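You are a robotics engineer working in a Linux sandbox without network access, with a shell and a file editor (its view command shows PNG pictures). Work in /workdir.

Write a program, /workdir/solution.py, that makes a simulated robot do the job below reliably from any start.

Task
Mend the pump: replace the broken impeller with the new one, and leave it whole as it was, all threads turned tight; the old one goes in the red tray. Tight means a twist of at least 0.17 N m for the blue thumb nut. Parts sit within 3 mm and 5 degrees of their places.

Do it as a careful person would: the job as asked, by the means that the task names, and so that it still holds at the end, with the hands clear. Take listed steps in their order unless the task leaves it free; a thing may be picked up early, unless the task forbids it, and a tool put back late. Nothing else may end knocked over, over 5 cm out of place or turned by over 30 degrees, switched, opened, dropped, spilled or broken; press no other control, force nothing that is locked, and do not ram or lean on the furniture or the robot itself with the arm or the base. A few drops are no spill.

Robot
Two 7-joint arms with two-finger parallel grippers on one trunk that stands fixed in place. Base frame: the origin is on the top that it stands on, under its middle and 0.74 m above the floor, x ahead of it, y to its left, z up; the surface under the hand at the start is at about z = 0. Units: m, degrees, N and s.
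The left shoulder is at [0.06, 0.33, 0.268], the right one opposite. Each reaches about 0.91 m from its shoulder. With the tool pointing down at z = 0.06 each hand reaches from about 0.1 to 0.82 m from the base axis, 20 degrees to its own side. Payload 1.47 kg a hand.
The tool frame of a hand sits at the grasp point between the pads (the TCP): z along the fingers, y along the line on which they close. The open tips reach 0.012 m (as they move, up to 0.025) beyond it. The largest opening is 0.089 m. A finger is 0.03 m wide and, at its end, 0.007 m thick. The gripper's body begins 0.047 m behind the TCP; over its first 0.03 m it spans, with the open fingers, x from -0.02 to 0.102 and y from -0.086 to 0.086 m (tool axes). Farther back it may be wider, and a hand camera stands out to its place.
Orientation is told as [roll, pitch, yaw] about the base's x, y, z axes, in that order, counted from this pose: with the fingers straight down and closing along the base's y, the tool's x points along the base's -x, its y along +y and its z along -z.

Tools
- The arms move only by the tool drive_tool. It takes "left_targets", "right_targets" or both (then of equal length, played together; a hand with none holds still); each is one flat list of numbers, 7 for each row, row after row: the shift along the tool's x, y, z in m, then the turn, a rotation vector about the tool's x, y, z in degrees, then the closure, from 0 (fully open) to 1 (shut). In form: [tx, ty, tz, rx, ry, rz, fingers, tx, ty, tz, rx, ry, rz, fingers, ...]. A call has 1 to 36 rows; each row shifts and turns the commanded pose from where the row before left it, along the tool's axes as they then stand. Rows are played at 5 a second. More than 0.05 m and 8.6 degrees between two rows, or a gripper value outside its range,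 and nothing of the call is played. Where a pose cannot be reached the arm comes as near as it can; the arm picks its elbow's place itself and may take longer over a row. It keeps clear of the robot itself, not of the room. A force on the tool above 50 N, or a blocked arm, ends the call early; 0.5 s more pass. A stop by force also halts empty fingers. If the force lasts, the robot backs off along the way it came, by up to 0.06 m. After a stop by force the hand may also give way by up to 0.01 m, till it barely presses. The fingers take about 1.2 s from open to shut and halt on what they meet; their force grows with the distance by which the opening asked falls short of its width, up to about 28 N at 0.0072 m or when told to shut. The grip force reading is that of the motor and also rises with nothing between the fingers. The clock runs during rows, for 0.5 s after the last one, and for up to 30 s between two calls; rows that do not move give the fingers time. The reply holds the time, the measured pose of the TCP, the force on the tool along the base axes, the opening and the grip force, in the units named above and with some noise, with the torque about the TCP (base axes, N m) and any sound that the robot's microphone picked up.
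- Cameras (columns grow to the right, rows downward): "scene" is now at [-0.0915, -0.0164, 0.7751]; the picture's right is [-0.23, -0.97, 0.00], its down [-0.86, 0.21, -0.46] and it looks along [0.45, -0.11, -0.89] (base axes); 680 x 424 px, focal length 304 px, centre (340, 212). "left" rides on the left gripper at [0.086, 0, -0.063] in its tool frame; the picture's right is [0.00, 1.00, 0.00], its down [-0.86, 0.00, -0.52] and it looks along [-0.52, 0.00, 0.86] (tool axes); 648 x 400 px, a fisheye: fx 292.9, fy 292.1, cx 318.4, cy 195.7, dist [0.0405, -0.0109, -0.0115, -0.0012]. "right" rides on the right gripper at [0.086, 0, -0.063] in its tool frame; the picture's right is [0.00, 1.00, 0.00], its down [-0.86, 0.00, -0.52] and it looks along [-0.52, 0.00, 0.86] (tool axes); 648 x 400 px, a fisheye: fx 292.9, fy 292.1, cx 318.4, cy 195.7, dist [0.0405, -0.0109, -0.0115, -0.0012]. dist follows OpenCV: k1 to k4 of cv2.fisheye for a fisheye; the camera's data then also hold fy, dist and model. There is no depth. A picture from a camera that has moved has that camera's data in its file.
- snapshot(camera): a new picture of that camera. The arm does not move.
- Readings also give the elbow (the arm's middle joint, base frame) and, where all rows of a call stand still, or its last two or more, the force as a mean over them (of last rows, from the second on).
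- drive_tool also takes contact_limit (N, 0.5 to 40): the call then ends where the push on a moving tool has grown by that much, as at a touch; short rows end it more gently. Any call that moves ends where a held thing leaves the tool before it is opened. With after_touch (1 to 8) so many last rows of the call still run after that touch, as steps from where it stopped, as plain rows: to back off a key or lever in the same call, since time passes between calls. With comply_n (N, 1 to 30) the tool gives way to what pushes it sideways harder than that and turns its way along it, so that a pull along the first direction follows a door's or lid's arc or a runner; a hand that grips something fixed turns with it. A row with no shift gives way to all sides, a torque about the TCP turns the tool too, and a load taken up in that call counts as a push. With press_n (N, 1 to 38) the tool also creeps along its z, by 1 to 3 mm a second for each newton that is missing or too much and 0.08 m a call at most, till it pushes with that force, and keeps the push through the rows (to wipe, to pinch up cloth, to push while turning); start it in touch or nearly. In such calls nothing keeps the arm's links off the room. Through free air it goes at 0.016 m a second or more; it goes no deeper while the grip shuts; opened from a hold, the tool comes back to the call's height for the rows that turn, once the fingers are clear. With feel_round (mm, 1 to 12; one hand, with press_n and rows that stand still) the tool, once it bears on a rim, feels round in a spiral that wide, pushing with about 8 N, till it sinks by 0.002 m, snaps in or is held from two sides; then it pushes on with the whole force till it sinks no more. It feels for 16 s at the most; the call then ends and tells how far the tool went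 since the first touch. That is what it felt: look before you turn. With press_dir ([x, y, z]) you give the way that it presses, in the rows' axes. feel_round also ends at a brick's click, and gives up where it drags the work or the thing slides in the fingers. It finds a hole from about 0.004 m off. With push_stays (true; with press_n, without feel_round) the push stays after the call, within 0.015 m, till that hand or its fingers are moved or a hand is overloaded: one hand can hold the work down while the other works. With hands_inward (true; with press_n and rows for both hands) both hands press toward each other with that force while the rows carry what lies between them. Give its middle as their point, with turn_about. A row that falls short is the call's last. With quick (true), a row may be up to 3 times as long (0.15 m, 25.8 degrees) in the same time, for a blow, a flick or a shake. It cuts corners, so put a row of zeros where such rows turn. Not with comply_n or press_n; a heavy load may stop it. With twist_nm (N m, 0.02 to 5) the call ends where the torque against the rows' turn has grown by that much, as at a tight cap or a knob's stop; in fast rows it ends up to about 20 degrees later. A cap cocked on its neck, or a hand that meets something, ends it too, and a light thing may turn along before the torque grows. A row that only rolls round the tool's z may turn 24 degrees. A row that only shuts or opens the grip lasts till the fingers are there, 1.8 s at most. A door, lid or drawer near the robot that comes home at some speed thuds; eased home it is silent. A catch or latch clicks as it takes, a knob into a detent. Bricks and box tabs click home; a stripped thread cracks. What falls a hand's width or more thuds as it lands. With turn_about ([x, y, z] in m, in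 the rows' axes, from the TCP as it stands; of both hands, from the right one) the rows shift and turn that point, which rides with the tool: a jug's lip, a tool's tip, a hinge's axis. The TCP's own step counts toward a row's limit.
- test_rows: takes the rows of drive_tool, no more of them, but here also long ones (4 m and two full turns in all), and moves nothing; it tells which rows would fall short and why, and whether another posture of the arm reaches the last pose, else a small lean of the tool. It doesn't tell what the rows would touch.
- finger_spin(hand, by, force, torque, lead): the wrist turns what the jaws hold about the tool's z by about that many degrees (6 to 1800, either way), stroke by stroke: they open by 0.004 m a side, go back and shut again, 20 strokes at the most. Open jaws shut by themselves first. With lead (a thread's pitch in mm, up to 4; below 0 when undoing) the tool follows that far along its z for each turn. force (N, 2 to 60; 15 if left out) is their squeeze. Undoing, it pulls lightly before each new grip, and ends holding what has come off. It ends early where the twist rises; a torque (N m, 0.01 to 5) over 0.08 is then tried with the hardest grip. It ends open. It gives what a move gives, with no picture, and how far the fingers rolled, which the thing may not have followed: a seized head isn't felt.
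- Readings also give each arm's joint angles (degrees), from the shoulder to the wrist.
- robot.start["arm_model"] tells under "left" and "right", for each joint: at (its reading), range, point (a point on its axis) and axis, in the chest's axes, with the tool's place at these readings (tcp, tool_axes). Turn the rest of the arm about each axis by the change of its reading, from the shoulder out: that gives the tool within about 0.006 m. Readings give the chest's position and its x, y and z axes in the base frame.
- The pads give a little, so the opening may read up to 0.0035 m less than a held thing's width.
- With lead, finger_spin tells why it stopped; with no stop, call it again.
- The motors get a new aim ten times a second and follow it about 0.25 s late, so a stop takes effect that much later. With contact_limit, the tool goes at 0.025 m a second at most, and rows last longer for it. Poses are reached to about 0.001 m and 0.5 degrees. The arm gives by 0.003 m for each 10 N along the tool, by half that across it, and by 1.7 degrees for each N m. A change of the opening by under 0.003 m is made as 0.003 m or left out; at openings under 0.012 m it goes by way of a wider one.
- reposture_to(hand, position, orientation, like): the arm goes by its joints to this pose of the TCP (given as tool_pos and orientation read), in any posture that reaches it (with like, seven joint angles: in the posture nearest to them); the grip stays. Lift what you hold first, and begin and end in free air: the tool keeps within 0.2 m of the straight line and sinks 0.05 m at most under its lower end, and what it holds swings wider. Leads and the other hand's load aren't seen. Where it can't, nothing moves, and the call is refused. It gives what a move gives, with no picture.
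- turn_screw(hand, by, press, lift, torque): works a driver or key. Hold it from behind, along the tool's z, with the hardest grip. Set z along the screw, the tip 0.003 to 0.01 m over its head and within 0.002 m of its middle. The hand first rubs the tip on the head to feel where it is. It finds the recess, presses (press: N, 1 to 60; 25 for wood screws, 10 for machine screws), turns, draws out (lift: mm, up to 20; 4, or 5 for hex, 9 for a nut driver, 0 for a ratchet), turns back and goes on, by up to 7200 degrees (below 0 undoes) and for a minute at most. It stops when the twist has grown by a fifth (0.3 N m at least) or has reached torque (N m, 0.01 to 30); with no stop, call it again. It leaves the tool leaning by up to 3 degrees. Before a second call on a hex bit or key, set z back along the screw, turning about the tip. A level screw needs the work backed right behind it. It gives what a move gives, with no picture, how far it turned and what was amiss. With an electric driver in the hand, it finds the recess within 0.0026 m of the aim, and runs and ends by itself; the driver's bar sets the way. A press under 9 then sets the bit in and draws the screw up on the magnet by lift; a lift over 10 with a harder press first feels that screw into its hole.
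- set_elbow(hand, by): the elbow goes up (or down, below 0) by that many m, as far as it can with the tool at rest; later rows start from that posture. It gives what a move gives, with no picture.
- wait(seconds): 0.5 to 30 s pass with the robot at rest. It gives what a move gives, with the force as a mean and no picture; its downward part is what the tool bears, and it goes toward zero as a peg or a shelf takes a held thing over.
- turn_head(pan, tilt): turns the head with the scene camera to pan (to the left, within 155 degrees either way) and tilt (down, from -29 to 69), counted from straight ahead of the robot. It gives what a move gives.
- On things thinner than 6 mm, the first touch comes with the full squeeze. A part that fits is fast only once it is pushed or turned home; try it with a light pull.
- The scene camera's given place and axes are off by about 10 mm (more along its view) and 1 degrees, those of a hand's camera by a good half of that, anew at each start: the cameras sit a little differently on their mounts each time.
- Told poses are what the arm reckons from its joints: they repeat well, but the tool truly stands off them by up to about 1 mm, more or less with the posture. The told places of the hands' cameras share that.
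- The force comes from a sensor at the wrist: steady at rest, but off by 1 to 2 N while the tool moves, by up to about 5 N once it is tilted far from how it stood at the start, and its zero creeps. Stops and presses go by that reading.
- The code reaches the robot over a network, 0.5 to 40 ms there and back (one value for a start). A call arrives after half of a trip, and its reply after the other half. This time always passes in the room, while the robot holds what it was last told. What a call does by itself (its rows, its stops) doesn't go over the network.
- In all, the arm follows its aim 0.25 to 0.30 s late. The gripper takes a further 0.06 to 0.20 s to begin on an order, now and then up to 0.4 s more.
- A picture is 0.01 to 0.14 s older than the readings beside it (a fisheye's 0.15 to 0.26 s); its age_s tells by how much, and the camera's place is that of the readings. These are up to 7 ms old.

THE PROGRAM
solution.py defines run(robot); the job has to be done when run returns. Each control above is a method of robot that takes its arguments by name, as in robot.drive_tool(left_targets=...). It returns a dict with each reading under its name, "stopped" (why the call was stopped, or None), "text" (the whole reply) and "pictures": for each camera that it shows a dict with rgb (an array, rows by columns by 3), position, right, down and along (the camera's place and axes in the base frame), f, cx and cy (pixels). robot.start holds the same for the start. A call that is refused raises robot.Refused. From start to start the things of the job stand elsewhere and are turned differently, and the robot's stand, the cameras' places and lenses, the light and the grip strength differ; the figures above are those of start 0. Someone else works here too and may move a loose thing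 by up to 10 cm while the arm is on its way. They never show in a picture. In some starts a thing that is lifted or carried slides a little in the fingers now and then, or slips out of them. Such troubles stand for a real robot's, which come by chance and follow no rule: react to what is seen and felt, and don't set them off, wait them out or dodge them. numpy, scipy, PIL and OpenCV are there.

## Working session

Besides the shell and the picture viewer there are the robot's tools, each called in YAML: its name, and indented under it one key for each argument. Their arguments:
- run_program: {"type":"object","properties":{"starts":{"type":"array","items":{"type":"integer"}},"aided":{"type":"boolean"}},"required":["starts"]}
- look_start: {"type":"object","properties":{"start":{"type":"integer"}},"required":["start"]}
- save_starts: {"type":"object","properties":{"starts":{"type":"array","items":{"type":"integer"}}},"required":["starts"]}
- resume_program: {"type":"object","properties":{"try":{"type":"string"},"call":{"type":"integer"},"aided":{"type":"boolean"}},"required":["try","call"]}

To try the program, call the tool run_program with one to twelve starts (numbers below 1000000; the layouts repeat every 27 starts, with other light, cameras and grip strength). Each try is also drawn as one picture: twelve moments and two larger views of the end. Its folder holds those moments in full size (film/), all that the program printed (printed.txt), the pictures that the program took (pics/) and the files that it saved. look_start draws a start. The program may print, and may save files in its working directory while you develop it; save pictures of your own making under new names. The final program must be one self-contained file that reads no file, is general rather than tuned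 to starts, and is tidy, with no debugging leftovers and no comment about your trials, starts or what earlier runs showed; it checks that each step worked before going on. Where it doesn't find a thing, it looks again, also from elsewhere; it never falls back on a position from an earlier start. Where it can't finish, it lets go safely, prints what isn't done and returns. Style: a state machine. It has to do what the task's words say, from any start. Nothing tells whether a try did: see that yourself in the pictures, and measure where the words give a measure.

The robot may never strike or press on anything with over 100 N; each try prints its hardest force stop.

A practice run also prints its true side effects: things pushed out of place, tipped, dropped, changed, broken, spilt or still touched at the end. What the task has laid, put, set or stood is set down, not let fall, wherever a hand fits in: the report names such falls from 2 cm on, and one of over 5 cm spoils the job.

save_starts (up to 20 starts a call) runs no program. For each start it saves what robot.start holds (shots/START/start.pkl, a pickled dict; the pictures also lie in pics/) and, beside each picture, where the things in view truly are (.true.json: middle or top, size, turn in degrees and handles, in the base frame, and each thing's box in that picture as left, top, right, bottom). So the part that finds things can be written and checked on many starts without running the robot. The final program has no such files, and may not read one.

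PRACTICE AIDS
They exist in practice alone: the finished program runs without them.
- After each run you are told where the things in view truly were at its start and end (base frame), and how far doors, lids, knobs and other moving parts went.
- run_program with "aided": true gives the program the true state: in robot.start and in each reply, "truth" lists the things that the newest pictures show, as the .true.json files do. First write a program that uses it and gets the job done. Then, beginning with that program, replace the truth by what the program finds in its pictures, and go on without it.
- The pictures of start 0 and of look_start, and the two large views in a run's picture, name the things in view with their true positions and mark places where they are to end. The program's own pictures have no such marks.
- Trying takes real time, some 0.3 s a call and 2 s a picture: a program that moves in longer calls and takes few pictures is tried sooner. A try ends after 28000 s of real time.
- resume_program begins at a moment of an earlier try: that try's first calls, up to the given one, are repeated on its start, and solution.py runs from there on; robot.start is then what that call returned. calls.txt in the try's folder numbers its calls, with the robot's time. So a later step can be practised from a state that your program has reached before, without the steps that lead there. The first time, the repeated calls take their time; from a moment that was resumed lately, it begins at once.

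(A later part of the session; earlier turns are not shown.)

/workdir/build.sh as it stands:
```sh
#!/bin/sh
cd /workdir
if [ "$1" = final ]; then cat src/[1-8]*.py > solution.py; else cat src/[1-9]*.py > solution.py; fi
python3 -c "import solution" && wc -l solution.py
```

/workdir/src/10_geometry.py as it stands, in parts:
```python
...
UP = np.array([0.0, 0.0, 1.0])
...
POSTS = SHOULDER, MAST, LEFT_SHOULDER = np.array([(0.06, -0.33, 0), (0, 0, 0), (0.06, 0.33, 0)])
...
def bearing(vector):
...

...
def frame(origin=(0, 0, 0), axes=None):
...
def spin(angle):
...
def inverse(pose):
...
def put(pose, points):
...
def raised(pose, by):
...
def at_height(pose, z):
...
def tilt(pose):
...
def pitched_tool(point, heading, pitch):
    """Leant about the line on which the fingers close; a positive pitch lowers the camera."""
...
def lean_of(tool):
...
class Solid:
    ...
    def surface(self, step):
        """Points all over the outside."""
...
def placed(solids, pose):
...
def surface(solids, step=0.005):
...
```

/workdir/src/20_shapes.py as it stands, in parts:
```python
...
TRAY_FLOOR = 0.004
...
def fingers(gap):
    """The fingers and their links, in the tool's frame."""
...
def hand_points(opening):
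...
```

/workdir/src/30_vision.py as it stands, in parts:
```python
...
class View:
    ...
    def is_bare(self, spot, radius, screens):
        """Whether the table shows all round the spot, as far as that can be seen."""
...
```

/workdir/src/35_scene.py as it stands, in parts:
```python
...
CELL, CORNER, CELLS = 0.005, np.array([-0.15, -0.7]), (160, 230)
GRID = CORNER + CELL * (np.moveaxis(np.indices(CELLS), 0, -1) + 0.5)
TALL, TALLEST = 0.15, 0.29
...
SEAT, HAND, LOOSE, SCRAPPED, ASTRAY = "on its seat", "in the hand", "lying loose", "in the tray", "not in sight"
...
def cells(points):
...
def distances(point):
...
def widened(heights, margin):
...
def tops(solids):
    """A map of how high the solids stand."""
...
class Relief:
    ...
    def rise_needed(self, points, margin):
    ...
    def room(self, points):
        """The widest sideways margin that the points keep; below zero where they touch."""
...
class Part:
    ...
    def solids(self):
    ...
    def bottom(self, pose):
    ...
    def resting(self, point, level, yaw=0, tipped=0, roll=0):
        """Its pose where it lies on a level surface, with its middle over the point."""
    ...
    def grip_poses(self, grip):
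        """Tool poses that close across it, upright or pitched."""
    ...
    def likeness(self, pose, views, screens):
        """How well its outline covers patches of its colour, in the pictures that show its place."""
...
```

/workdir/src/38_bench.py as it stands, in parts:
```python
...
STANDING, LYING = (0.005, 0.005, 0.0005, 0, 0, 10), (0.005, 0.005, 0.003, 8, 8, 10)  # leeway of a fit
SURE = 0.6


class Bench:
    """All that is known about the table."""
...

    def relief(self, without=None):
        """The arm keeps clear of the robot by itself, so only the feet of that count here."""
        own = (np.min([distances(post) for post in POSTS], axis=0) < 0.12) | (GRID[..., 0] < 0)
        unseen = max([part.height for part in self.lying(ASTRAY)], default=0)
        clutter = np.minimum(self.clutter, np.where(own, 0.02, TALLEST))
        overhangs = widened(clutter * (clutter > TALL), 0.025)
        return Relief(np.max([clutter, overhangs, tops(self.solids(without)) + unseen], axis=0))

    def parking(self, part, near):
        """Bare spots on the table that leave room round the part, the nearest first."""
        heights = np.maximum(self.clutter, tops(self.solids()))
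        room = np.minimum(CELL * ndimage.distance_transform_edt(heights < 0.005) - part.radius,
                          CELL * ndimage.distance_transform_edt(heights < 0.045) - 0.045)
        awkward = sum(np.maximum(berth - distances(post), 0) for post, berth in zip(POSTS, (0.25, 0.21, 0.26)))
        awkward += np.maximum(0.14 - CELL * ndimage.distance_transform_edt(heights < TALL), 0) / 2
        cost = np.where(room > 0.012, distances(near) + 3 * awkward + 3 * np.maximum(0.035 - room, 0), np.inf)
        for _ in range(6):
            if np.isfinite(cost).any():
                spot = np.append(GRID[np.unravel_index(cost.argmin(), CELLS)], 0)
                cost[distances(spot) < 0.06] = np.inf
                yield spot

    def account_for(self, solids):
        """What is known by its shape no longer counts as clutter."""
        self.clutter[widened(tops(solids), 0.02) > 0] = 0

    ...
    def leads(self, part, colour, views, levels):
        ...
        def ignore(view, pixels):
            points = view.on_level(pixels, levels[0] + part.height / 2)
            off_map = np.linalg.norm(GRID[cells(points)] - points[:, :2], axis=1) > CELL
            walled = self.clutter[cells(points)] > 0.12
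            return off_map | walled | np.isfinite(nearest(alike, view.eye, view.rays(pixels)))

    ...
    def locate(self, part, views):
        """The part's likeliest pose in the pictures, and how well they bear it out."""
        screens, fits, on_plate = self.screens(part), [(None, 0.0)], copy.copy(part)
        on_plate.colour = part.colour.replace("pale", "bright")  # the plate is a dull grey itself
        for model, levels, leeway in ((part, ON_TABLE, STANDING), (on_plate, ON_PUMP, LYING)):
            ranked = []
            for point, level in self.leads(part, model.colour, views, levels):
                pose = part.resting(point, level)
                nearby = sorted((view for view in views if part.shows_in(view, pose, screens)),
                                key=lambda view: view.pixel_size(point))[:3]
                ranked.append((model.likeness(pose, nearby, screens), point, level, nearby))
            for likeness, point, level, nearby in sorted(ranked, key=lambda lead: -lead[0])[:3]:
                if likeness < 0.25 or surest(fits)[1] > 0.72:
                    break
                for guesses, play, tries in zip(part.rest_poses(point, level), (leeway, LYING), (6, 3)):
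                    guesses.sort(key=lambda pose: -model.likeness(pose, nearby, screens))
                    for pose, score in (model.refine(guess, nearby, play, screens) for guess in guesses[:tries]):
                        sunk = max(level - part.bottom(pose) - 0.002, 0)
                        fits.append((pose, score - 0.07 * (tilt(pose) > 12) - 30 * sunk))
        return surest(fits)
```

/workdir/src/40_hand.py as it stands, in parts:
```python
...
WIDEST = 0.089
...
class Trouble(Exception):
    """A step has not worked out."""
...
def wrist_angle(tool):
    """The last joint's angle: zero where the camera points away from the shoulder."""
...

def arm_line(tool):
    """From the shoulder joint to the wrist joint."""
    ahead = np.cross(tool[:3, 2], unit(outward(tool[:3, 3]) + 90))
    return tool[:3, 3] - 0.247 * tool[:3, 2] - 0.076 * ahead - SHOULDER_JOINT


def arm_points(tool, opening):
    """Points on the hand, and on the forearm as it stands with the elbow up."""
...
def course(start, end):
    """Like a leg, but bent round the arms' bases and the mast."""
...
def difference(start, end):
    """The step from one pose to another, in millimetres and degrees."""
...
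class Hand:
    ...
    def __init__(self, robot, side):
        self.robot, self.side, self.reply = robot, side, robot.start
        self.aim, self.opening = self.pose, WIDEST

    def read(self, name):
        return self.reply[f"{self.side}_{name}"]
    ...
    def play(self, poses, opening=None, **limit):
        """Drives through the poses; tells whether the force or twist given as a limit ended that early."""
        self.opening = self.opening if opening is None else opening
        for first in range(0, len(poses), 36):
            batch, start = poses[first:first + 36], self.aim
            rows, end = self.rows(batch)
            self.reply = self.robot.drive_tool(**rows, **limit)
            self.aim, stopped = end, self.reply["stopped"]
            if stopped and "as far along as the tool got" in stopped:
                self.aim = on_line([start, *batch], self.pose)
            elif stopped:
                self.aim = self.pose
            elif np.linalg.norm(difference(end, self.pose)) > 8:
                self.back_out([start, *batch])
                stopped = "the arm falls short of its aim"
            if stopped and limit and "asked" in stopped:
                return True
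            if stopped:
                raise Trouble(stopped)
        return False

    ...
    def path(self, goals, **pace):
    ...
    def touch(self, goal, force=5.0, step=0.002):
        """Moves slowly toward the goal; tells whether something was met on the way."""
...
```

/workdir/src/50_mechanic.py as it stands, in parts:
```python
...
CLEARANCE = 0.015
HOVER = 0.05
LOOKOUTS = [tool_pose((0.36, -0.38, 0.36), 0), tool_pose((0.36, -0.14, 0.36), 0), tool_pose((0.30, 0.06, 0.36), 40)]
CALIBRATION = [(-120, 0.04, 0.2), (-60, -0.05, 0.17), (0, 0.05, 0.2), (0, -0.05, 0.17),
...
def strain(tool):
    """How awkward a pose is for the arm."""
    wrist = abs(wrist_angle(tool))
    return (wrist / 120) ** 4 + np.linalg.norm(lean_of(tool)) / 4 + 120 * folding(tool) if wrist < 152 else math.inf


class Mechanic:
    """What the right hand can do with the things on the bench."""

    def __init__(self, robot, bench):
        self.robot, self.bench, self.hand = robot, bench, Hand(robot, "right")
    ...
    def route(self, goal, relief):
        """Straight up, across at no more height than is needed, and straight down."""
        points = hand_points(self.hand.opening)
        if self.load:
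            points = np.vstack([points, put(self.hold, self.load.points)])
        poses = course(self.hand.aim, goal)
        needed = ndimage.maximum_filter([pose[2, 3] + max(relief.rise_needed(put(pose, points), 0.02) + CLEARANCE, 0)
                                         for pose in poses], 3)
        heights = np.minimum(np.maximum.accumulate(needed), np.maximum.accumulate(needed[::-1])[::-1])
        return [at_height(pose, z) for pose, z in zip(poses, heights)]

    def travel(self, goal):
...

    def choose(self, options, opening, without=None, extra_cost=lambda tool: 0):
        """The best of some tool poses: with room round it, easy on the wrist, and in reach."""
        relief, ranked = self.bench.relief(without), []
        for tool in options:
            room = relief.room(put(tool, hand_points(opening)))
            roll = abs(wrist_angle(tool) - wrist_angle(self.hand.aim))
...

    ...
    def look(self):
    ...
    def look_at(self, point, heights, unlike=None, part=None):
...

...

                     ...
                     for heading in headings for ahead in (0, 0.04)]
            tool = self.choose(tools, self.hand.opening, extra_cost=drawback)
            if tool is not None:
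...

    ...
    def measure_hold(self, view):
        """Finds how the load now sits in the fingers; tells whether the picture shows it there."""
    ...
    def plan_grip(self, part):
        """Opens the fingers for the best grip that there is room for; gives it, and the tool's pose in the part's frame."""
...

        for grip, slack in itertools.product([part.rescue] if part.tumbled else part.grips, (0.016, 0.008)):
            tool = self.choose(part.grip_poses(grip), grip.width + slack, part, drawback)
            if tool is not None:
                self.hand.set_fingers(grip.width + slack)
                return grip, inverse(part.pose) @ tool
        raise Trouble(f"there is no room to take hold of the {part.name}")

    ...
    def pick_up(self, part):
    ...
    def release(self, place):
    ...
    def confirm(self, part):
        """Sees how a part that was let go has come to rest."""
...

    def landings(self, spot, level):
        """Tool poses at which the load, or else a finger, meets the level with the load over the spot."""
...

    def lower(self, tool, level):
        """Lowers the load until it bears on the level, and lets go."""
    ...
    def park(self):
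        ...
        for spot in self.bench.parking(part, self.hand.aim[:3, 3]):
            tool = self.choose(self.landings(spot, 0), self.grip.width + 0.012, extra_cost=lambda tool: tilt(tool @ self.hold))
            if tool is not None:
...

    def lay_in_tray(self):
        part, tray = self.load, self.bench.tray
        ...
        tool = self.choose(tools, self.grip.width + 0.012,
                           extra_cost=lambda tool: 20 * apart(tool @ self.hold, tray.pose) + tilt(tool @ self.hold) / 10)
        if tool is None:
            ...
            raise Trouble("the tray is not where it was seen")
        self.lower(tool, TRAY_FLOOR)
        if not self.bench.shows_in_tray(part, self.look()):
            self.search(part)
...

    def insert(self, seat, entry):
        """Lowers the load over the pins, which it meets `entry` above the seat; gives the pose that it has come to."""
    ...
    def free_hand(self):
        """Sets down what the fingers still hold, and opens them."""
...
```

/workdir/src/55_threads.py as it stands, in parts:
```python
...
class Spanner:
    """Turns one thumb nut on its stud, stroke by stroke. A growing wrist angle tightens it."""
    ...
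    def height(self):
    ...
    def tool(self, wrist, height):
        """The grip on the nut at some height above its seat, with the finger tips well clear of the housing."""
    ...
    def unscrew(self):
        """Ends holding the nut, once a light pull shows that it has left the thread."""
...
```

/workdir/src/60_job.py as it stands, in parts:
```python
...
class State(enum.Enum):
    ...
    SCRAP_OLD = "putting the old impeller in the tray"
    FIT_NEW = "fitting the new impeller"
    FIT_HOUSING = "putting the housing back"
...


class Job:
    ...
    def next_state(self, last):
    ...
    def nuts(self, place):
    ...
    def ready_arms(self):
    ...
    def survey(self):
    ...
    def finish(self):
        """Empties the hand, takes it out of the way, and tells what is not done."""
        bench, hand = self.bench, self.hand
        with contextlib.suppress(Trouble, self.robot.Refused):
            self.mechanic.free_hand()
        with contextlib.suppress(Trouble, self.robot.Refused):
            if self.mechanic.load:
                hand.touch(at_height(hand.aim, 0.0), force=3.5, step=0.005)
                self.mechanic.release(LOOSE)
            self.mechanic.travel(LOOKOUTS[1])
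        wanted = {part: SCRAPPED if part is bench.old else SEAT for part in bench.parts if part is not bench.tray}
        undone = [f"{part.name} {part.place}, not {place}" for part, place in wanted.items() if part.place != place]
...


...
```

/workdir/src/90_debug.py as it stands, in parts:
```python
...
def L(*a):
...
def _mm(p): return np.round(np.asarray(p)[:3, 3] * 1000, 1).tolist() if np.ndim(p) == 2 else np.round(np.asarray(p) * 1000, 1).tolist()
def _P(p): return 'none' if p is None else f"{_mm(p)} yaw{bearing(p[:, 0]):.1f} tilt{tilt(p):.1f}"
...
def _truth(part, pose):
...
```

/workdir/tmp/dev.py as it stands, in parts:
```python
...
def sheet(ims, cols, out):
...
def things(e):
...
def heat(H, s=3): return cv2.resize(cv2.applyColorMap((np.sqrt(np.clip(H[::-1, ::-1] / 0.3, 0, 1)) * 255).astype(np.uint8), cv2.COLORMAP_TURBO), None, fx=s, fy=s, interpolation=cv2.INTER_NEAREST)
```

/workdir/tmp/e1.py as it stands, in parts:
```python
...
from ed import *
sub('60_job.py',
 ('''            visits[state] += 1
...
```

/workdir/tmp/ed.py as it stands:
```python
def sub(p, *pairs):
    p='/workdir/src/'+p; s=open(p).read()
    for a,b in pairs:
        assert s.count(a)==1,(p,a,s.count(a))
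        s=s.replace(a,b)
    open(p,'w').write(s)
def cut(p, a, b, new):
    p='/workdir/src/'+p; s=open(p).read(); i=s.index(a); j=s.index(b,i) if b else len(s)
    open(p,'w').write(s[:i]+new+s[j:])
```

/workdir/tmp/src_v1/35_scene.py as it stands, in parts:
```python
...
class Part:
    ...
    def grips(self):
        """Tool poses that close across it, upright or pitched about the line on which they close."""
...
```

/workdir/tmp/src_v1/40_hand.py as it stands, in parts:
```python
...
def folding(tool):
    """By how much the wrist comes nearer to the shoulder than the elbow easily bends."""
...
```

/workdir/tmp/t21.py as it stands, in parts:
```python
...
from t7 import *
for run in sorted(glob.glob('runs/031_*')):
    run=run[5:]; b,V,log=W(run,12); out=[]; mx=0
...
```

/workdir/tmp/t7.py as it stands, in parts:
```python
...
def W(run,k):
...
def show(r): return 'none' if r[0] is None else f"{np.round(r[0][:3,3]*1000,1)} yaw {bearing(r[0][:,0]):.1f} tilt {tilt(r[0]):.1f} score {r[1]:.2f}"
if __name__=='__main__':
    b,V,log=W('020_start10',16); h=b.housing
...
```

```bash
cd /workdir; python3 - <<'E'
import sys; sys.path.insert(0,'tmp')
from ed import *
sub('50_mechanic.py',
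('''    wrist = abs(wrist_angle(tool))
    return (wrist / 120) ** 4 + np.linalg.norm(lean_of(tool)) / 4 + 120 * folding(tool) if wrist < 152 else math.inf
''','''    wrist, span = abs(wrist_angle(tool)), np.linalg.norm(arm_line(tool))
    if wrist > 152 or span > 0.645:
        return math.inf
    return (wrist / 120) ** 4 + np.linalg.norm(lean_of(tool)) / 4 + 120 * max(0.15 - span, span - 0.61, 0)
'''),
('''        points = hand_points(self.hand.opening)
        if self.load:
            points = np.vstack([points, put(self.hold, self.load.points)])
        poses = course(self.hand.aim, goal)
        needed = ndimage.maximum_filter([pose[2, 3] + max(relief.rise_needed(put(pose, points), 0.02) + CLEARANCE, 0)
                                         for pose in poses], 3)
''','''        def height(tool):
            load = [put(tool @ self.hold, self.load.points)] if self.load else []
            points = np.vstack([arm_points(tool, self.hand.opening), *load])
            return tool[2, 3] + max(relief.rise_needed(points, 0.02) + CLEARANCE, 0)

        poses = course(self.hand.aim, goal)
        needed = ndimage.maximum_filter([height(pose) for pose in poses], 3)
'''),
('''relief.room(put(tool, hand_points(opening)))''','''relief.room(arm_points(tool, opening))'''))
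E
cat > tmp/park.py <<'E'
import sys,glob,math; sys.path.insert(0,'tmp')
from t7 import *
from multiprocessing import Pool
g=G
class FH:
    def __init__(s): s.aim=g['LOOKOUTS'][1]; s.opening=0.04
    def reaches(s,*goals): return all(0.11<np.linalg.norm(g['arm_line'](t))<0.648 for t in goals)
    def set_fingers(s,o): s.opening=o
def mech(b,V):
    m=g['Mechanic'].__new__(g['Mechanic']); m.bench=b; m.hand=FH(); m.camera=V[0].camera; m.load=m.grip=m.hold=None; return m
def free(b,p,pose,margin=0.005):
    H=g['widened'](np.maximum(b.clutter,g['tops'](b.solids(p))),margin)
    P=put(pose,p.points)
    return H[g['cells'](P)].max()<0.004 and min(np.linalg.norm(P[:,:2]-q[:2],axis=1).min() for q in g['POSTS'])>0.075
def trial(m,p,rng,n):
    b=m.bench; home=p.pose; ok=tot=0; bad=[]
    for _ in range(n*4):
        pose=g['frame'](rng.uniform(0.05,0.1)*g['unit'](rng.uniform(0,360)))@home
        if not free(b,p,pose): continue
        p.pose=pose; p.place=LOOSE; tot+=1
        try: m.plan_grip(p); ok+=1
        except g['Trouble']: bad.append(np.round(pose[:2,3],2).tolist())
        if tot>=n: break
    p.pose=home; p.place=LOOSE
    return ok,tot,bad
def one(run):
    b,V,log=W(run,11); m=mech(b,V); rng=np.random.default_rng(1)
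    b.clutter=log[min(len(log)-1,30)]['clutter'].astype(float)
    for p in b.parts[:5]: p.place=SEAT; p.pose=p.seat
    t=[o for o in things(log[0])+things(log[1])+things(log[3])+things(log[4]) if o['name']=='new impeller'][0]
    b.new.pose=b.new.resting(np.array(t['centre']),0,t['yaw']); b.new.place=LOOSE
    out=[]; res=[]
    for p in b.parts[:4]:
        near=p.pose[:3,3]; p.place=HAND
        spot=next(b.parking(p,near),None)
        p.pose=p.resting(spot,0,bearing(p.seat[:,0])); p.place=LOOSE
        out.append(f"({spot[0]:.2f},{spot[1]:.2f})")
    b.old.place=ASTRAY if 0 else SCRAPPED; b.old.pose=b.tray.pose
    for p in (b.nuts[0],b.nuts[1],b.nuts[2],b.housing,b.new):
        r=trial(m,p,rng,8); res.append(r)
    return run,out,res
if __name__=='__main__':
    runs={}
    for r in sorted(glob.glob('runs/031_*')+glob.glob('runs/026_*')): runs[int(r.split('start')[1])%27]=r[5:]
    with Pool(8) as P: R=P.map(one,[runs[k] for k in sorted(runs)])
    T=np.zeros((5,2))
    for run,out,res in R:
        print(int(run.split('start')[1])%27,*out,' '.join(f"{a}/{t}" for a,t,_ in res),[x for r in res for x in r[2]][:4]); T+=[r[:2] for r in res]
    print((T[:,0]/T[:,1]).round(2))
E
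nproc; time python3 tmp/park.py
```

```text
2
0 (0.26,-0.10) (0.37,0.15) (0.29,0.20) (0.42,0.05) 8/8 8/8 8/8 8/8 6/8 [[0.41, -0.2], [0.41, -0.17]]
1 (0.24,-0.10) (0.37,0.15) (0.29,0.20) (0.46,0.07) 8/8 8/8 8/8 8/8 8/8 []
2 (0.22,-0.14) (0.27,0.10) (0.22,0.13) (0.38,0.06) 8/8 8/8 8/8 8/8 8/8 []
4 (0.21,-0.05) (0.34,0.18) (0.30,0.22) (0.44,0.12) 8/8 7/8 8/8 8/8 8/8 [[0.39, 0.11]]
6 (0.21,-0.05) (0.32,0.20) (0.31,0.26) (0.44,0.20) 8/8 8/8 8/8 8/8 8/8 []
7 (0.27,-0.15) (0.20,0.08) (0.22,0.04) (0.30,0.13) 8/8 8/8 6/8 8/8 8/8 [[0.24, -0.04], [0.28, -0.03]]
9 (0.27,-0.15) (0.19,0.09) (0.29,-0.10) (0.44,-0.22) 8/8 4/8 6/8 8/8 8/8 [[0.19, 0.02], [0.21, 0.04], [0.21, 0.01], [0.21, 0.04]]
10 (0.27,-0.19) (0.32,0.05) (0.19,0.10) (0.29,0.16) 8/8 8/8 8/8 8/8 8/8 []
11 (0.27,-0.06) (0.37,0.20) (0.31,0.24) (0.49,0.20) 8/8 8/8 8/8 8/8 8/8 []
12 (0.27,-0.15) (0.20,0.08) (0.29,-0.10) (0.28,0.01) 8/8 7/8 7/8 1/1 8/8 [[0.22, 0.02], [0.38, -0.06]]
13 (0.21,-0.05) (0.31,0.21) (0.27,-0.04) (0.32,0.32) 8/8 8/8 8/8 8/8 8/8 []
14 (0.23,-0.05) (0.37,0.20) (0.31,0.24) (0.48,0.16) 8/8 8/8 8/8 8/8 8/8 []
15 (0.24,-0.15) (0.34,0.08) (0.25,0.14) (0.36,-0.04) 7/8 8/8 8/8 6/6 8/8 [[0.15, -0.17]]
16 (0.21,-0.05) (0.29,0.22) (0.32,0.28) (0.43,0.31) 8/8 6/8 7/8 2/8 6/6 [[0.31, 0.14], [0.29, 0.15], [0.38, 0.21], [0.51, 0.31]]
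17 (0.30,-0.04) (0.37,0.20) (0.31,0.24) (0.40,0.31) 8/8 8/8 8/8 8/8 8/8 []
18 (0.27,-0.15) (0.19,0.10) (0.28,-0.21) (0.39,-0.23) 7/8 4/8 8/8 8/8 8/8 [[0.32, -0.1], [0.2, 0.02], [0.26, 0.06], [0.24, 0.03]]
19 (0.27,-0.15) (0.20,0.08) (0.24,0.04) (0.30,-0.26) 8/8 8/8 7/8 8/8 8/8 [[0.33, 0.02]]
20 (0.29,-0.12) (0.20,0.08) (0.30,-0.18) (0.27,0.17) 8/8 8/8 8/8 8/8 8/8 []
22 (0.32,-0.15) (0.32,0.05) (0.19,0.10) (0.37,-0.05) 8/8 8/8 8/8 8/8 8/8 []
23 (0.23,-0.09) (0.37,0.15) (0.29,0.20) (0.34,-0.12) 8/8 8/8 8/8 8/8 8/8 []
24 (0.30,-0.09) (0.38,0.13) (0.29,0.20) (0.18,-0.11) 8/8 8/8 8/8 8/8 8/8 []
25 (0.27,-0.15) (0.20,0.08) (0.29,-0.08) (0.27,0.02) 8/8 8/8 7/8 2/2 8/8 [[0.38, -0.05]]
[0.99 0.93 0.95 0.96 0.99]
real	4m2.296s
user	7m35.995s
sys	0m1.897s
```

```bash
cd /workdir; cat > tmp/park2.py <<'E'
import sys; sys.path.insert(0,'tmp')
from park import *
ims=[]
for run,name,xy in [('026_start117','n',(0.21,0.04)),('031_start126','n',(0.26,0.06)),('031_start124','n',(0.31,0.14)),('026_start108','new',(0.41,-0.2))]:
    b,V,log=W(run,11); m=mech(b,V)
    b.clutter=log[min(len(log)-1,30)]['clutter'].astype(float)
    for p in b.parts[:5]: p.place=SEAT; p.pose=p.seat
    p=b.nuts[1] if name=='n' else b.new
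    p.pose=p.resting(np.array([*xy,0]),0,0); p.place=LOOSE
    R=b.relief(p); gr=p.grips[0]; best=[]
    for t in p.grip_poses(gr):
        P=g['arm_points'](t,gr.width+0.008); d=R.layers[0][g['cells'](P)]-P[:,2]; i=d.argmax()
        best.append((round(d[i]*1000),round(g['wrist_angle'](t)),np.round(g['lean_of'](t)[:2]).tolist(),np.round(P[i],3).tolist()))
    best.sort(); print(run,best[:3])
    im=heat(R.layers[0],3); c=g['cells'](np.array(xy)); cv2.circle(im,(int((229-c[1])*3),int((159-c[0])*3)),6,(255,255,255),2); ims.append(im)
sheet(ims,2,'tmp/o.png')
E
python3 tmp/park2.py
```

```text
026_start117 [(3, -127, [0.0, -0.0], [0.284, 0.055, 0.197]), (27, -127, [2.0, -8.0], [0.109, -0.01, 0.066]), (27, -7, [23.0, -6.0], [0.161, -0.014, 0.091])]
031_start126 [(186, -102, [-6.0, -23.0], [0.275, 0.031, 0.014]), (186, 78, [-6.0, -23.0], [0.286, 0.07, 0.014]), (187, -87, [4.0, 7.0], [0.315, 0.056, 0.103])]
031_start124 [(30, -88, [0.0, -0.0], [0.272, 0.091, 0.044]), (38, -103, [0.0, -0.0], [0.258, 0.131, 0.079]), (38, -73, [0.0, -0.0], [0.37, 0.165, 0.072])]
026_start108 [(242, -160, [0.0, -0.0], [0.428, -0.27, 0.048]), (242, 20, [0.0, -0.0], [0.428, -0.246, 0.048]), (243, -160, [0.0, 8.0], [0.429, -0.27, 0.047])]
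```

View /workdir/tmp/o.png

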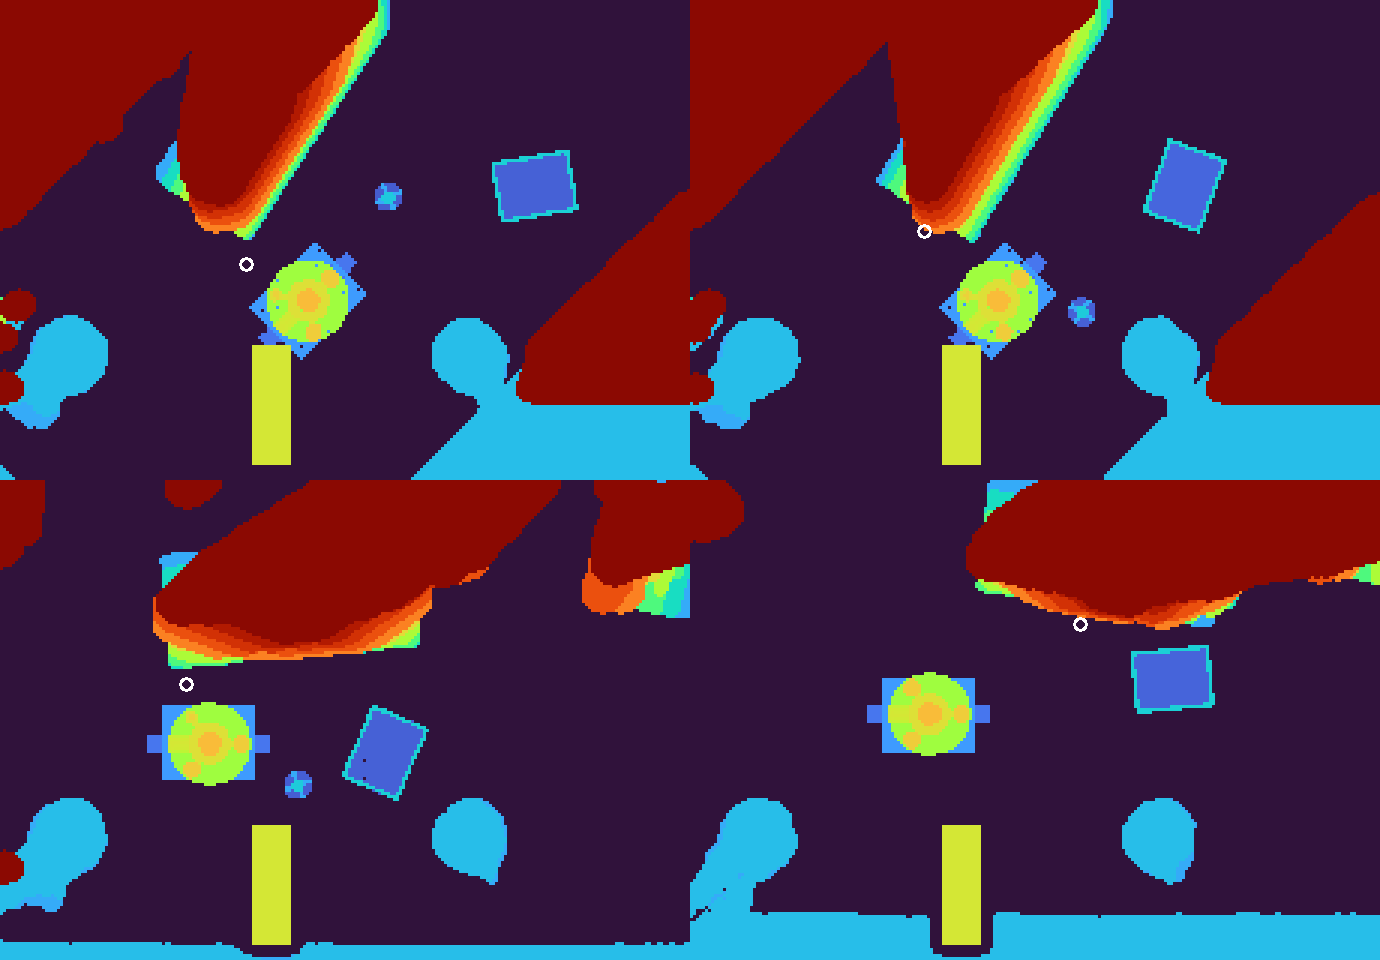

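```bash
cd /workdir; python3 - <<'E'
import sys; sys.path.insert(0,'tmp')
from ed import *
sub('38_bench.py',
('''    def relief(self, without=None):
        """The arm keeps clear of the robot by itself, so only the feet of that count here."""
        own = (np.min([distances(post) for post in POSTS], axis=0) < 0.12) | (GRID[..., 0] < 0)
''','''    def relief(self, without=None, overhang=OVERHANG):
        """The arm keeps clear of the robot by itself, so only the feet of that count here."""
        own = (FROM_POSTS < 0.12) | (GRID[..., 0] < 0)
'''),
('''widened(clutter * (clutter > TALL), 0.025)''','''widened(clutter * (clutter > TALL), overhang)'''),
('''SURE = 0.6
''','''SURE = 0.6
OVERHANG = 0.025  # how far a tall thing may stand out beyond what is seen of it
FROM_POSTS = np.min([distances(post) for post in POSTS], axis=0)
'''),
('''        """Bare spots on the table that leave room round the part, the nearest first."""''',
 '''        """Bare spots on the table that leave room round the part, the handiest first."""'''),
('''        awkward += np.maximum(0.14 - CELL * ndimage.distance_transform_edt(heights < TALL), 0) / 2
        cost = np.where(room > 0.012, distances(near) + 3 * awkward + 3 * np.maximum(0.035 - room, 0), np.inf)
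''','''        awkward += np.maximum(0.19 - CELL * ndimage.distance_transform_edt(heights < TALL), 0)
        awkward += np.maximum(distances(SHOULDER) - 0.52, 0) + 2 * np.maximum(0.035 - room, 0)
        cost = np.where(room > 0.012, 0.2 * distances(near) + awkward, np.inf)
'''),
('''            walled = self.clutter[cells(points)] > 0.12
''','''            walled = (self.clutter[cells(points)] > 0.12) | (FROM_POSTS[cells(points)] < 0.075)
'''),
('''            for likeness, point, level, nearby in sorted(ranked, key=lambda lead: -lead[0])[:3]:
''','''            for likeness, point, level, nearby in sorted(ranked, key=lambda lead: -lead[0])[:4]:
'''),
('''                ranked.append((model.likeness(pose, nearby, screens), point, level, nearby))
''','''                ranked.append((model.likeness(pose, nearby, screens) + 0.04 * len(nearby), point, level, nearby))
'''),
('''if likeness < 0.25 or''','''if likeness < 0.32 or'''))
sub('50_mechanic.py',
('''    def choose(self, options, opening, without=None, extra_cost=lambda tool: 0):
        """The best of some tool poses: with room round it, easy on the wrist, and in reach."""
        relief, ranked = self.bench.relief(without), []
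''','''    def choose(self, options, opening, extra_cost=lambda tool: 0, relief=None):
        """The best of some tool poses: with room round it, easy on the wrist, and in reach."""
        relief, ranked = relief or self.bench.relief(), []
'''),
('''        for grip, slack in itertools.product([part.rescue] if part.tumbled else part.grips, (0.016, 0.008)):
            tool = self.choose(part.grip_poses(grip), grip.width + slack, part, drawback)
            if tool is not None:
                self.hand.set_fingers(grip.width + slack)
                return grip, inverse(part.pose) @ tool
''','''        grips = [part.rescue] if part.tumbled else part.grips
        for overhang, grip, slack in itertools.product((OVERHANG, 0), grips, (0.016, 0.008)):
            tool = self.choose(part.grip_poses(grip), grip.width + slack, drawback, self.bench.relief(part, overhang))
            if tool is not None:
                self.hand.set_fingers(grip.width + slack)
                return grip, inverse(part.pose) @ tool
        part.place = ASTRAY  # a closer look may show more room
'''),
('''self.hand.opening, extra_cost=drawback)''','''self.hand.opening, drawback)'''),
('''self.grip.width + 0.012, extra_cost=lambda tool: tilt(tool @ self.hold))''','''self.grip.width + 0.012, lambda tool: tilt(tool @ self.hold))'''),
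('''                           extra_cost=lambda tool: 20 * apart''','''                           lambda tool: 20 * apart'''))
E
time python3 tmp/park.py
```

```text
0 (0.26,-0.10) (0.20,-0.09) (0.24,-0.16) (0.42,0.11) 8/8 8/8 8/8 8/8 8/8 []
1 (0.22,-0.09) (0.39,0.11) (0.17,-0.10) (0.26,-0.55) 8/8 8/8 8/8 8/8 8/8 []
2 (0.28,0.09) (0.23,0.13) (0.34,0.11) (-0.13,-0.16) 8/8 8/8 8/8 8/8 8/8 []
4 (0.21,-0.05) (0.35,0.15) (0.23,-0.10) (0.22,-0.53) 8/8 8/8 7/8 8/8 8/8 [[0.14, -0.11]]
6 (0.20,-0.07) (0.20,-0.12) (0.20,-0.03) (0.29,-0.44) 8/8 7/8 8/8 8/8 8/8 [[0.22, -0.17]]
7 (0.28,-0.21) (0.19,0.09) (0.23,0.14) (-0.15,0.15) 8/8 8/8 8/8 8/8 8/8 []
9 (0.26,-0.17) (0.30,-0.26) (0.38,-0.23) (-0.15,0.15) 8/8 8/8 8/8 8/8 8/8 []
10 (0.31,0.06) (0.25,0.09) (0.19,0.10) (0.27,-0.47) 7/8 8/8 8/8 8/8 8/8 [[0.3, -0.04]]
11 (0.26,-0.08) (0.26,-0.14) (0.27,-0.03) (0.31,-0.37) 7/8 8/8 4/5 8/8 8/8 [[0.19, -0.03], [0.18, -0.02]]
12 (0.27,-0.15) (0.17,0.09) (0.28,-0.21) (-0.15,0.15) 8/8 8/8 8/8 8/8 8/8 []
13 (0.21,-0.05) (0.20,-0.11) (0.15,-0.07) (0.31,-0.34) 8/8 8/8 6/6 8/8 8/8 []
14 (0.23,-0.05) (0.25,-0.11) (0.19,-0.09) (0.33,-0.37) 8/8 8/8 8/8 8/8 8/8 []
15 (0.24,-0.15) (0.32,0.10) (0.25,0.14) (0.30,-0.41) 7/8 8/8 8/8 8/8 8/8 [[0.15, -0.17]]
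16 (0.19,-0.08) (0.21,-0.04) (0.31,-0.37) (0.26,-0.48) 8/8 8/8 8/8 8/8 4/4 []
17 (0.24,-0.12) (0.22,-0.03) (0.26,-0.04) (0.30,-0.39) 8/8 8/8 6/6 8/8 8/8 []
18 (0.27,-0.19) (0.32,-0.22) (0.35,-0.27) (-0.15,0.15) 8/8 8/8 8/8 8/8 8/8 []
19 (0.26,-0.17) (0.19,0.09) (0.29,-0.23) (-0.15,0.15) 8/8 8/8 8/8 8/8 8/8 []
20 (0.30,-0.18) (0.18,0.10) (0.29,-0.24) (-0.15,0.15) 8/8 8/8 8/8 8/8 8/8 []
22 (0.35,0.01) (0.31,0.06) (0.19,0.10) (0.28,0.17) 8/8 8/8 8/8 8/8 8/8 []
23 (0.23,-0.09) (0.29,-0.09) (0.18,-0.11) (0.30,-0.47) 8/8 8/8 8/8 8/8 8/8 []
24 (0.23,-0.10) (0.25,-0.16) (0.18,-0.11) (0.42,0.14) 8/8 8/8 8/8 8/8 8/8 []
25 (0.27,-0.15) (0.19,0.08) (0.28,-0.21) (-0.15,0.15) 8/8 8/8 8/8 8/8 8/8 []
[0.98 0.99 0.99 1.   1.  ]
real	4m6.338s
user	7m39.953s
sys	0m1.925s
```

```bash
cd /workdir; python3 - <<'E'
import sys; sys.path.insert(0,'tmp')
from ed import *
sub('38_bench.py',
('''        awkward += np.maximum(distances(SHOULDER) - 0.52, 0) + 2 * np.maximum(0.035 - room, 0)
        cost = np.where(room > 0.012, 0.2 * distances(near) + awkward, np.inf)
''','''        awkward += np.maximum(distances(SHOULDER) - 0.52, 0) + 3 * np.maximum(0.035 - room, 0)
        cost = np.where((room > 0.012) & (GRID[..., 0] > 0.1), 0.2 * distances(near) + awkward, np.inf)
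'''),('(0.25, 0.21, 0.26)','(0.27, 0.21, 0.26)'))
E
cat > tmp/park3.py <<'E'
import sys; sys.path.insert(0,'tmp')
from park import *
def pic(run):
    b,V,log=W(run,11)
    for p in b.parts[:5]: p.place=SEAT; p.pose=p.seat
    t=[o for o in things(log[0])+things(log[1])+things(log[3])+things(log[4]) if o['name']=='new impeller'][0]
    b.new.pose=b.new.resting(np.array(t['centre']),0,t['yaw']); b.new.place=LOOSE
    for p in b.parts[:4]:
        near=p.pose[:3,3]; p.place=HAND
        spot=next(b.parking(p,near),None)
        p.pose=p.resting(spot,0,bearing(p.seat[:,0])); p.place=LOOSE
    im=heat(np.maximum(b.clutter,g['tops'](b.solids())),1.4).copy(); cv2.putText(im,str(int(run.split('start')[1])%27),(3,14),0,0.5,(255,255,255),1)
    return im
runs={}
for r in sorted(glob.glob('runs/031_*')+glob.glob('runs/026_*')): runs[int(r.split('start')[1])%27]=r[5:]
sheet([pic(runs[k]) for k in sorted(runs)][:20],4,'tmp/o.png')
E
python3 tmp/park3.py
```

```text
(no output)
```

View /workdir/tmp/o.png

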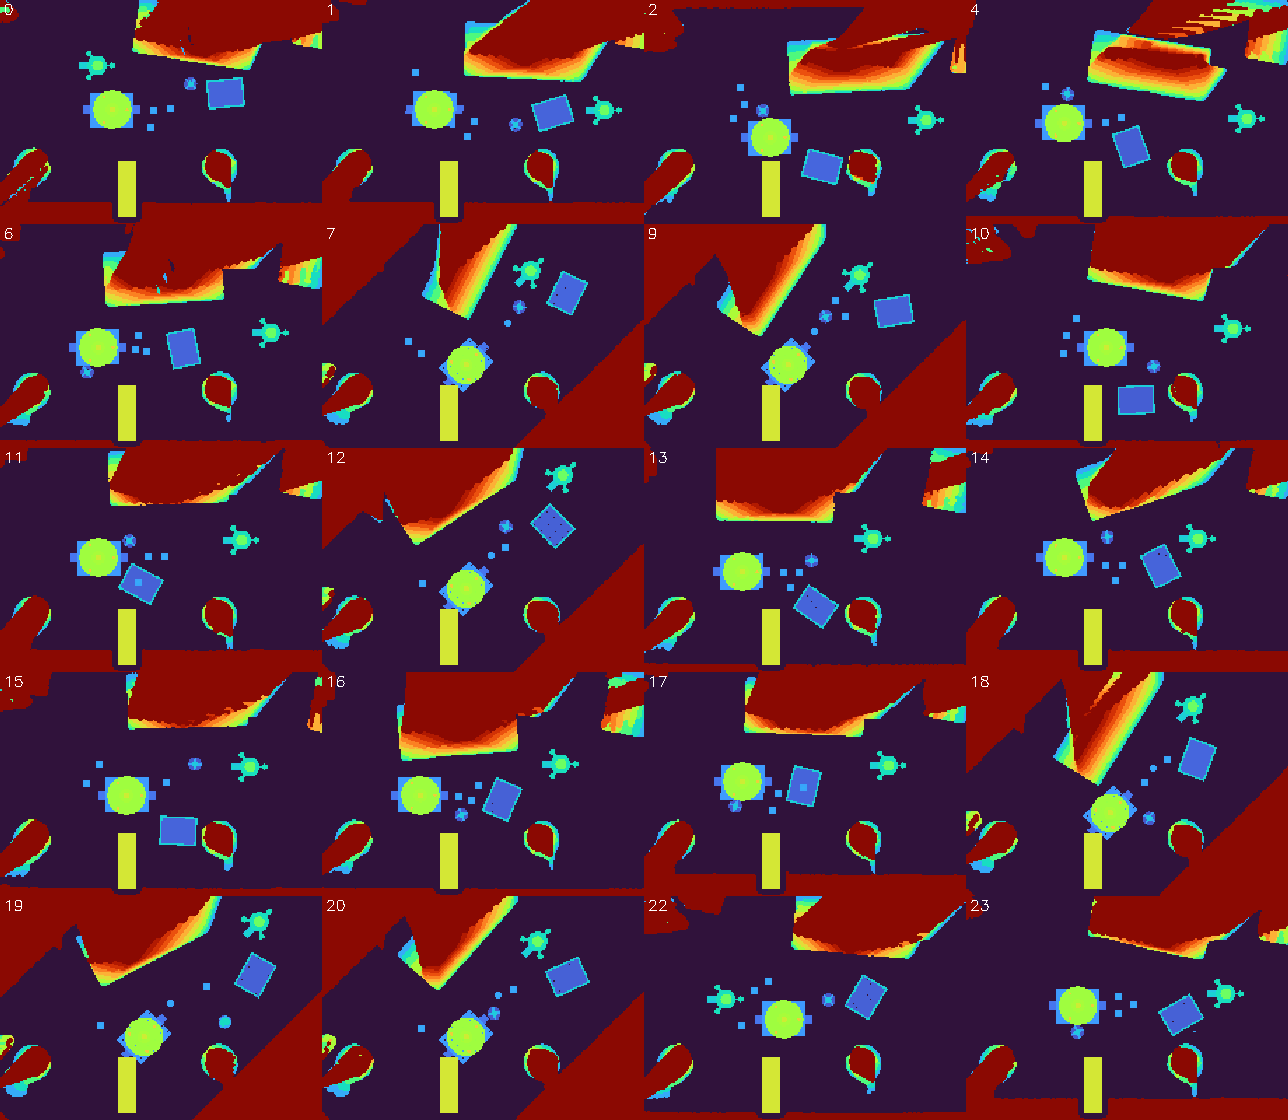

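```bash
cd /workdir; python3 - <<'E'
import sys; sys.path.insert(0,'tmp')
from ed import *
sub('38_bench.py',
('''        heights = np.maximum(self.clutter, tops(self.solids()))
        room = np.minimum(CELL * ndimage.distance_transform_edt(heights < 0.005) - part.radius,
                          CELL * ndimage.distance_transform_edt(heights < 0.045) - 0.045)
''','''        heights = np.pad(np.maximum(self.clutter, tops(self.solids()))[1:-1, 1:-1], 1, constant_values=TALLEST)
        from_low, from_high, from_tall = (CELL * ndimage.distance_transform_edt(heights < z) for z in (0.002, 0.045, TALL))
        room = np.minimum(from_low - part.radius, from_high - 0.045)
'''),
('''        awkward += np.maximum(0.19 - CELL * ndimage.distance_transform_edt(heights < TALL), 0)
        awkward += np.maximum(distances(SHOULDER) - 0.52, 0) + 3 * np.maximum(0.035 - room, 0)
        cost = np.where((room > 0.012) & (GRID[..., 0] > 0.1), 0.2 * distances(near) + awkward, np.inf)
''','''        awkward += sum(np.maximum(lack, 0) for lack in (0.19 - from_tall, distances(SHOULDER) - 0.52, 3 * (0.04 - room)))
        cost = np.where((room > 0.012) & (GRID[..., 0] > 0.1), 0.2 * distances(near) + awkward, np.inf)
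'''),
('''    def account_for(self, solids):''','''    def distrust(self, point, radius):
        """Counts a place as cluttered until the table is seen there again."""
        self.clutter = np.maximum(self.clutter, 0.03 * (distances(point) < radius))

    def account_for(self, solids):'''))
cut('50_mechanic.py','    def landings(','    def lay_in_tray','''    def landed(self, tool, level):
        """The tool at the height where the load, or else a finger, meets the level."""
        tips = put(tool, surface(fingers(self.grip.width + 0.012)) + 0.001 * UP)
        return raised(tool, level - min(self.load.bottom(tool @ self.hold), tips[:, 2].min()))

    def landings(self, spot, level):
        """Tool poses that set the load down over the spot."""
        tools = []
        for pitch in range(-64, 25, 8):
            tool = pitched_tool((0, 0, 0), 0, pitch)
            tool = self.landed(frame(-put(tool @ self.hold, self.load.middle)) @ tool, level)
            tools += [frame((*spot[:2], 0)) @ spin(heading) @ tool for heading in range(0, 360, 15)]
        return tools

    def set_down(self, level):
        """Lowers the load and lets go, if it comes to bear on the level; tells whether it has."""
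        part, landing = self.load, self.landed(self.hand.aim, level)
        met = self.hand.touch(raised(landing, -0.008), force=3.5, step=0.003)
        if not met or self.hand.aim[2, 3] > landing[2, 3] + 0.007:
            return False
        pose = self.hand.pose @ self.hold
        self.release(LOOSE)
        if not part.tumbled:
            part.pose = part.resting(put(pose, part.middle), level, bearing(pose[:, 0]))
        return True

    def park(self):
        """Sets the load down on a bare spot, as nearly upright as the arm can turn it."""
        part = self.load
        for spot in self.bench.parking(part, self.hand.aim[:3, 3]):
            tool = self.choose(self.landings(spot, 0), self.grip.width + 0.012, lambda tool: tilt(tool @ self.hold))
            if tool is not None:
                self.travel(raised(tool, 0.02))
                view = self.look()
                if view.is_bare(spot, part.radius + 0.01, placed(part.shape + part.trim, view.tool @ self.hold)):
                    self.measure_hold(view)
                    if self.set_down(0):
                        return self.confirm(part)
                    self.bench.distrust(spot, part.radius)
                    raise Trouble(f"the {part.name} finds no footing")
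        raise Trouble(f"there is no room to set the {part.name} down")

''')
sub('50_mechanic.py',('''        self.lower(tool, TRAY_FLOOR)
''','''        if not self.set_down(TRAY_FLOOR):
            raise Trouble(f"the {part.name} finds no footing in the tray")
'''))
sub('40_hand.py',
('''        self.aim, self.opening = self.pose, WIDEST
''','''        self.aim, self.opening = self.pose, WIDEST
        self.adrift = False  # whether feeling round has shifted the commanded pose, which shows at the next move
'''),
('''            elif stopped:
                self.aim = self.pose
''','''            elif stopped or (self.adrift and np.linalg.norm(difference(start, end)) > 1):
                self.aim, self.adrift = self.pose, False
'''),
('''        self.aim = self.pose
        if "left the tool"''','''        self.aim, self.adrift = self.pose, not self.reply["stopped"]
        if "left the tool"'''))
sub('60_job.py',
('''        with contextlib.suppress(Trouble, self.robot.Refused):
            self.mechanic.free_hand()
        with contextlib.suppress(Trouble, self.robot.Refused):
            if self.mechanic.load:
                hand.touch(at_height(hand.aim, 0.0), force=3.5, step=0.005)
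                self.mechanic.release(LOOSE)
            self.mechanic.travel(LOOKOUTS[1])
''','''        mishaps = contextlib.suppress(Trouble, self.robot.Refused)
        with mishaps:
            mechanic.free_hand()
        if mechanic.load:
            with mishaps:
                hand.touch(at_height(hand.aim, 0.0), force=3.5, step=0.005)
            with mishaps:
                mechanic.release(LOOSE)
        with mishaps:
            mechanic.travel(LOOKOUTS[1])
'''),
('''        bench, hand = self.bench, self.hand
        mishaps''','''        mechanic, bench, hand = self.mechanic, self.bench, self.hand
        mishaps'''))
E
grep -n "lower\b" src/*.py | head; ./build.sh
```

```text
src/35_scene.py:121:            uphill = 0.007 * np.clip(4 * tool[2, 0], -1, 1)  # so that the part sits near the pads' lower corner
src/40_hand.py:31:    line, upper, lower = arm_line(tool), 0.298, 0.351
src/40_hand.py:33:    slope = math.acos(min((span ** 2 + lower ** 2 - upper ** 2) / (2 * span * lower), 1)) - math.asin(line[2] / span)
src/60_job.py:44:                getattr(self, state.name.lower())()
src/90_debug.py:25:                L(f"   #{s.n} {name[:5]}", len(k.get('right_targets', [])) // 7, o or '', _mm(rep['right_tool_pos']), rep['right_orientation'], 'F', rep['right_force'], 'Tz', rep['right_ft_torque'][2], 'gap', rep['right_finger_gap'], 'J', [round(rep['right_joint angles'][i]) for i in (2, 4, 6)], (rep['stopped'] or '')[:150], [l for l in rep['text'].split('\n') if 'sound' in l.lower()] or '')
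src/90_debug.py:78:for _st in State: _wrap(Job, _st.name.lower(), lambda s, a, r: None)
1679 solution.py
```

```bash
cd /workdir; cat > src/95_exp.py <<'E'


def _settle(job, state=State.RECOVER):
    visits = collections.Counter()
    while state in (State.RECOVER, State.UNWIND, State.SEARCH, State.SET_RIGHT):
        visits[state] += 1
        if visits[state] > 6: return False
        try:
            getattr(job, state.name.lower())(); state = job.next_state(state)
        except (Trouble, job.robot.Refused) as t:
            state = State.RECOVER
    return True


def _drop(job, rng, height):
    m, b, h = job.mechanic, job.bench, job.hand
    part = m.load
    spot = next(b.parking(part, h.aim[:3, 3]))
    tools = [pitched_tool(spot + (height + 0.03) * UP, hd, rng.choice([-24, -16, -8, 8, 16])) for hd in range(0, 360, 30)]
    m.travel(m.choose(tools, 0.06))
    h.set_fingers(m.grip.width + 0.02)
    part.pose, part.place, m.load = h.pose @ m.hold, ASTRAY, None
    job.robot.wait(seconds=2)
    t0 = _S['t']; m.look(); tr = [o for o in _S['truth'] if 'centre' in o and o['name'] == {'nut': 'blue thumb nut', 'housing': 'pump housing'}.get(part.name, part.name) and o['centre'][2] < 0.07]
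    L('DROPPED', part.name, _mm(spot), [(o['centre'], o['tilt']) for o in tr])
    ok = _settle(job)
    L('RESCUE', part.name, ok, round(_S['t'] - t0), part.place, _P(part.pose), _truth(part, part.pose))
    return ok


def _experiment(job, state):
    m, b = job.mechanic, job.bench
    rng = np.random.default_rng(int(abs(job.hand.pose[1, 3]) * 1e5))
    job.ready_arms(); job.survey(); _settle(job, job.next_state(State.SURVEY))
    nut = b.nuts[0]
    Spanner(m, nut).unscrew()
    for part in (nut, nut, nut, b.new, b.new):
        for _ in range(3):
            try:
                if not m.load: m.pick_up(part)
                break
            except Trouble as t:
                L('!! pick', t); _settle(job)
        if not m.load or not _drop(job, rng, 0.085):
            part.place = SCRAPPED
            if part is not nut: break
    job.finish()
E
./build.sh; grep -n "_S\['truth'\] =" src/90_debug.py; python3 - <<'E'
import pickle
log=pickle.load(open('/workdir/runs/031_start126/log.pkl','rb')); print(type(log[3]['truth']))
E
```

```text
1726 solution.py
20:                _S['pic'] = rep['pictures'].get('right'); _S['truth'] = rep.get('truth')
<class 'list'>
```

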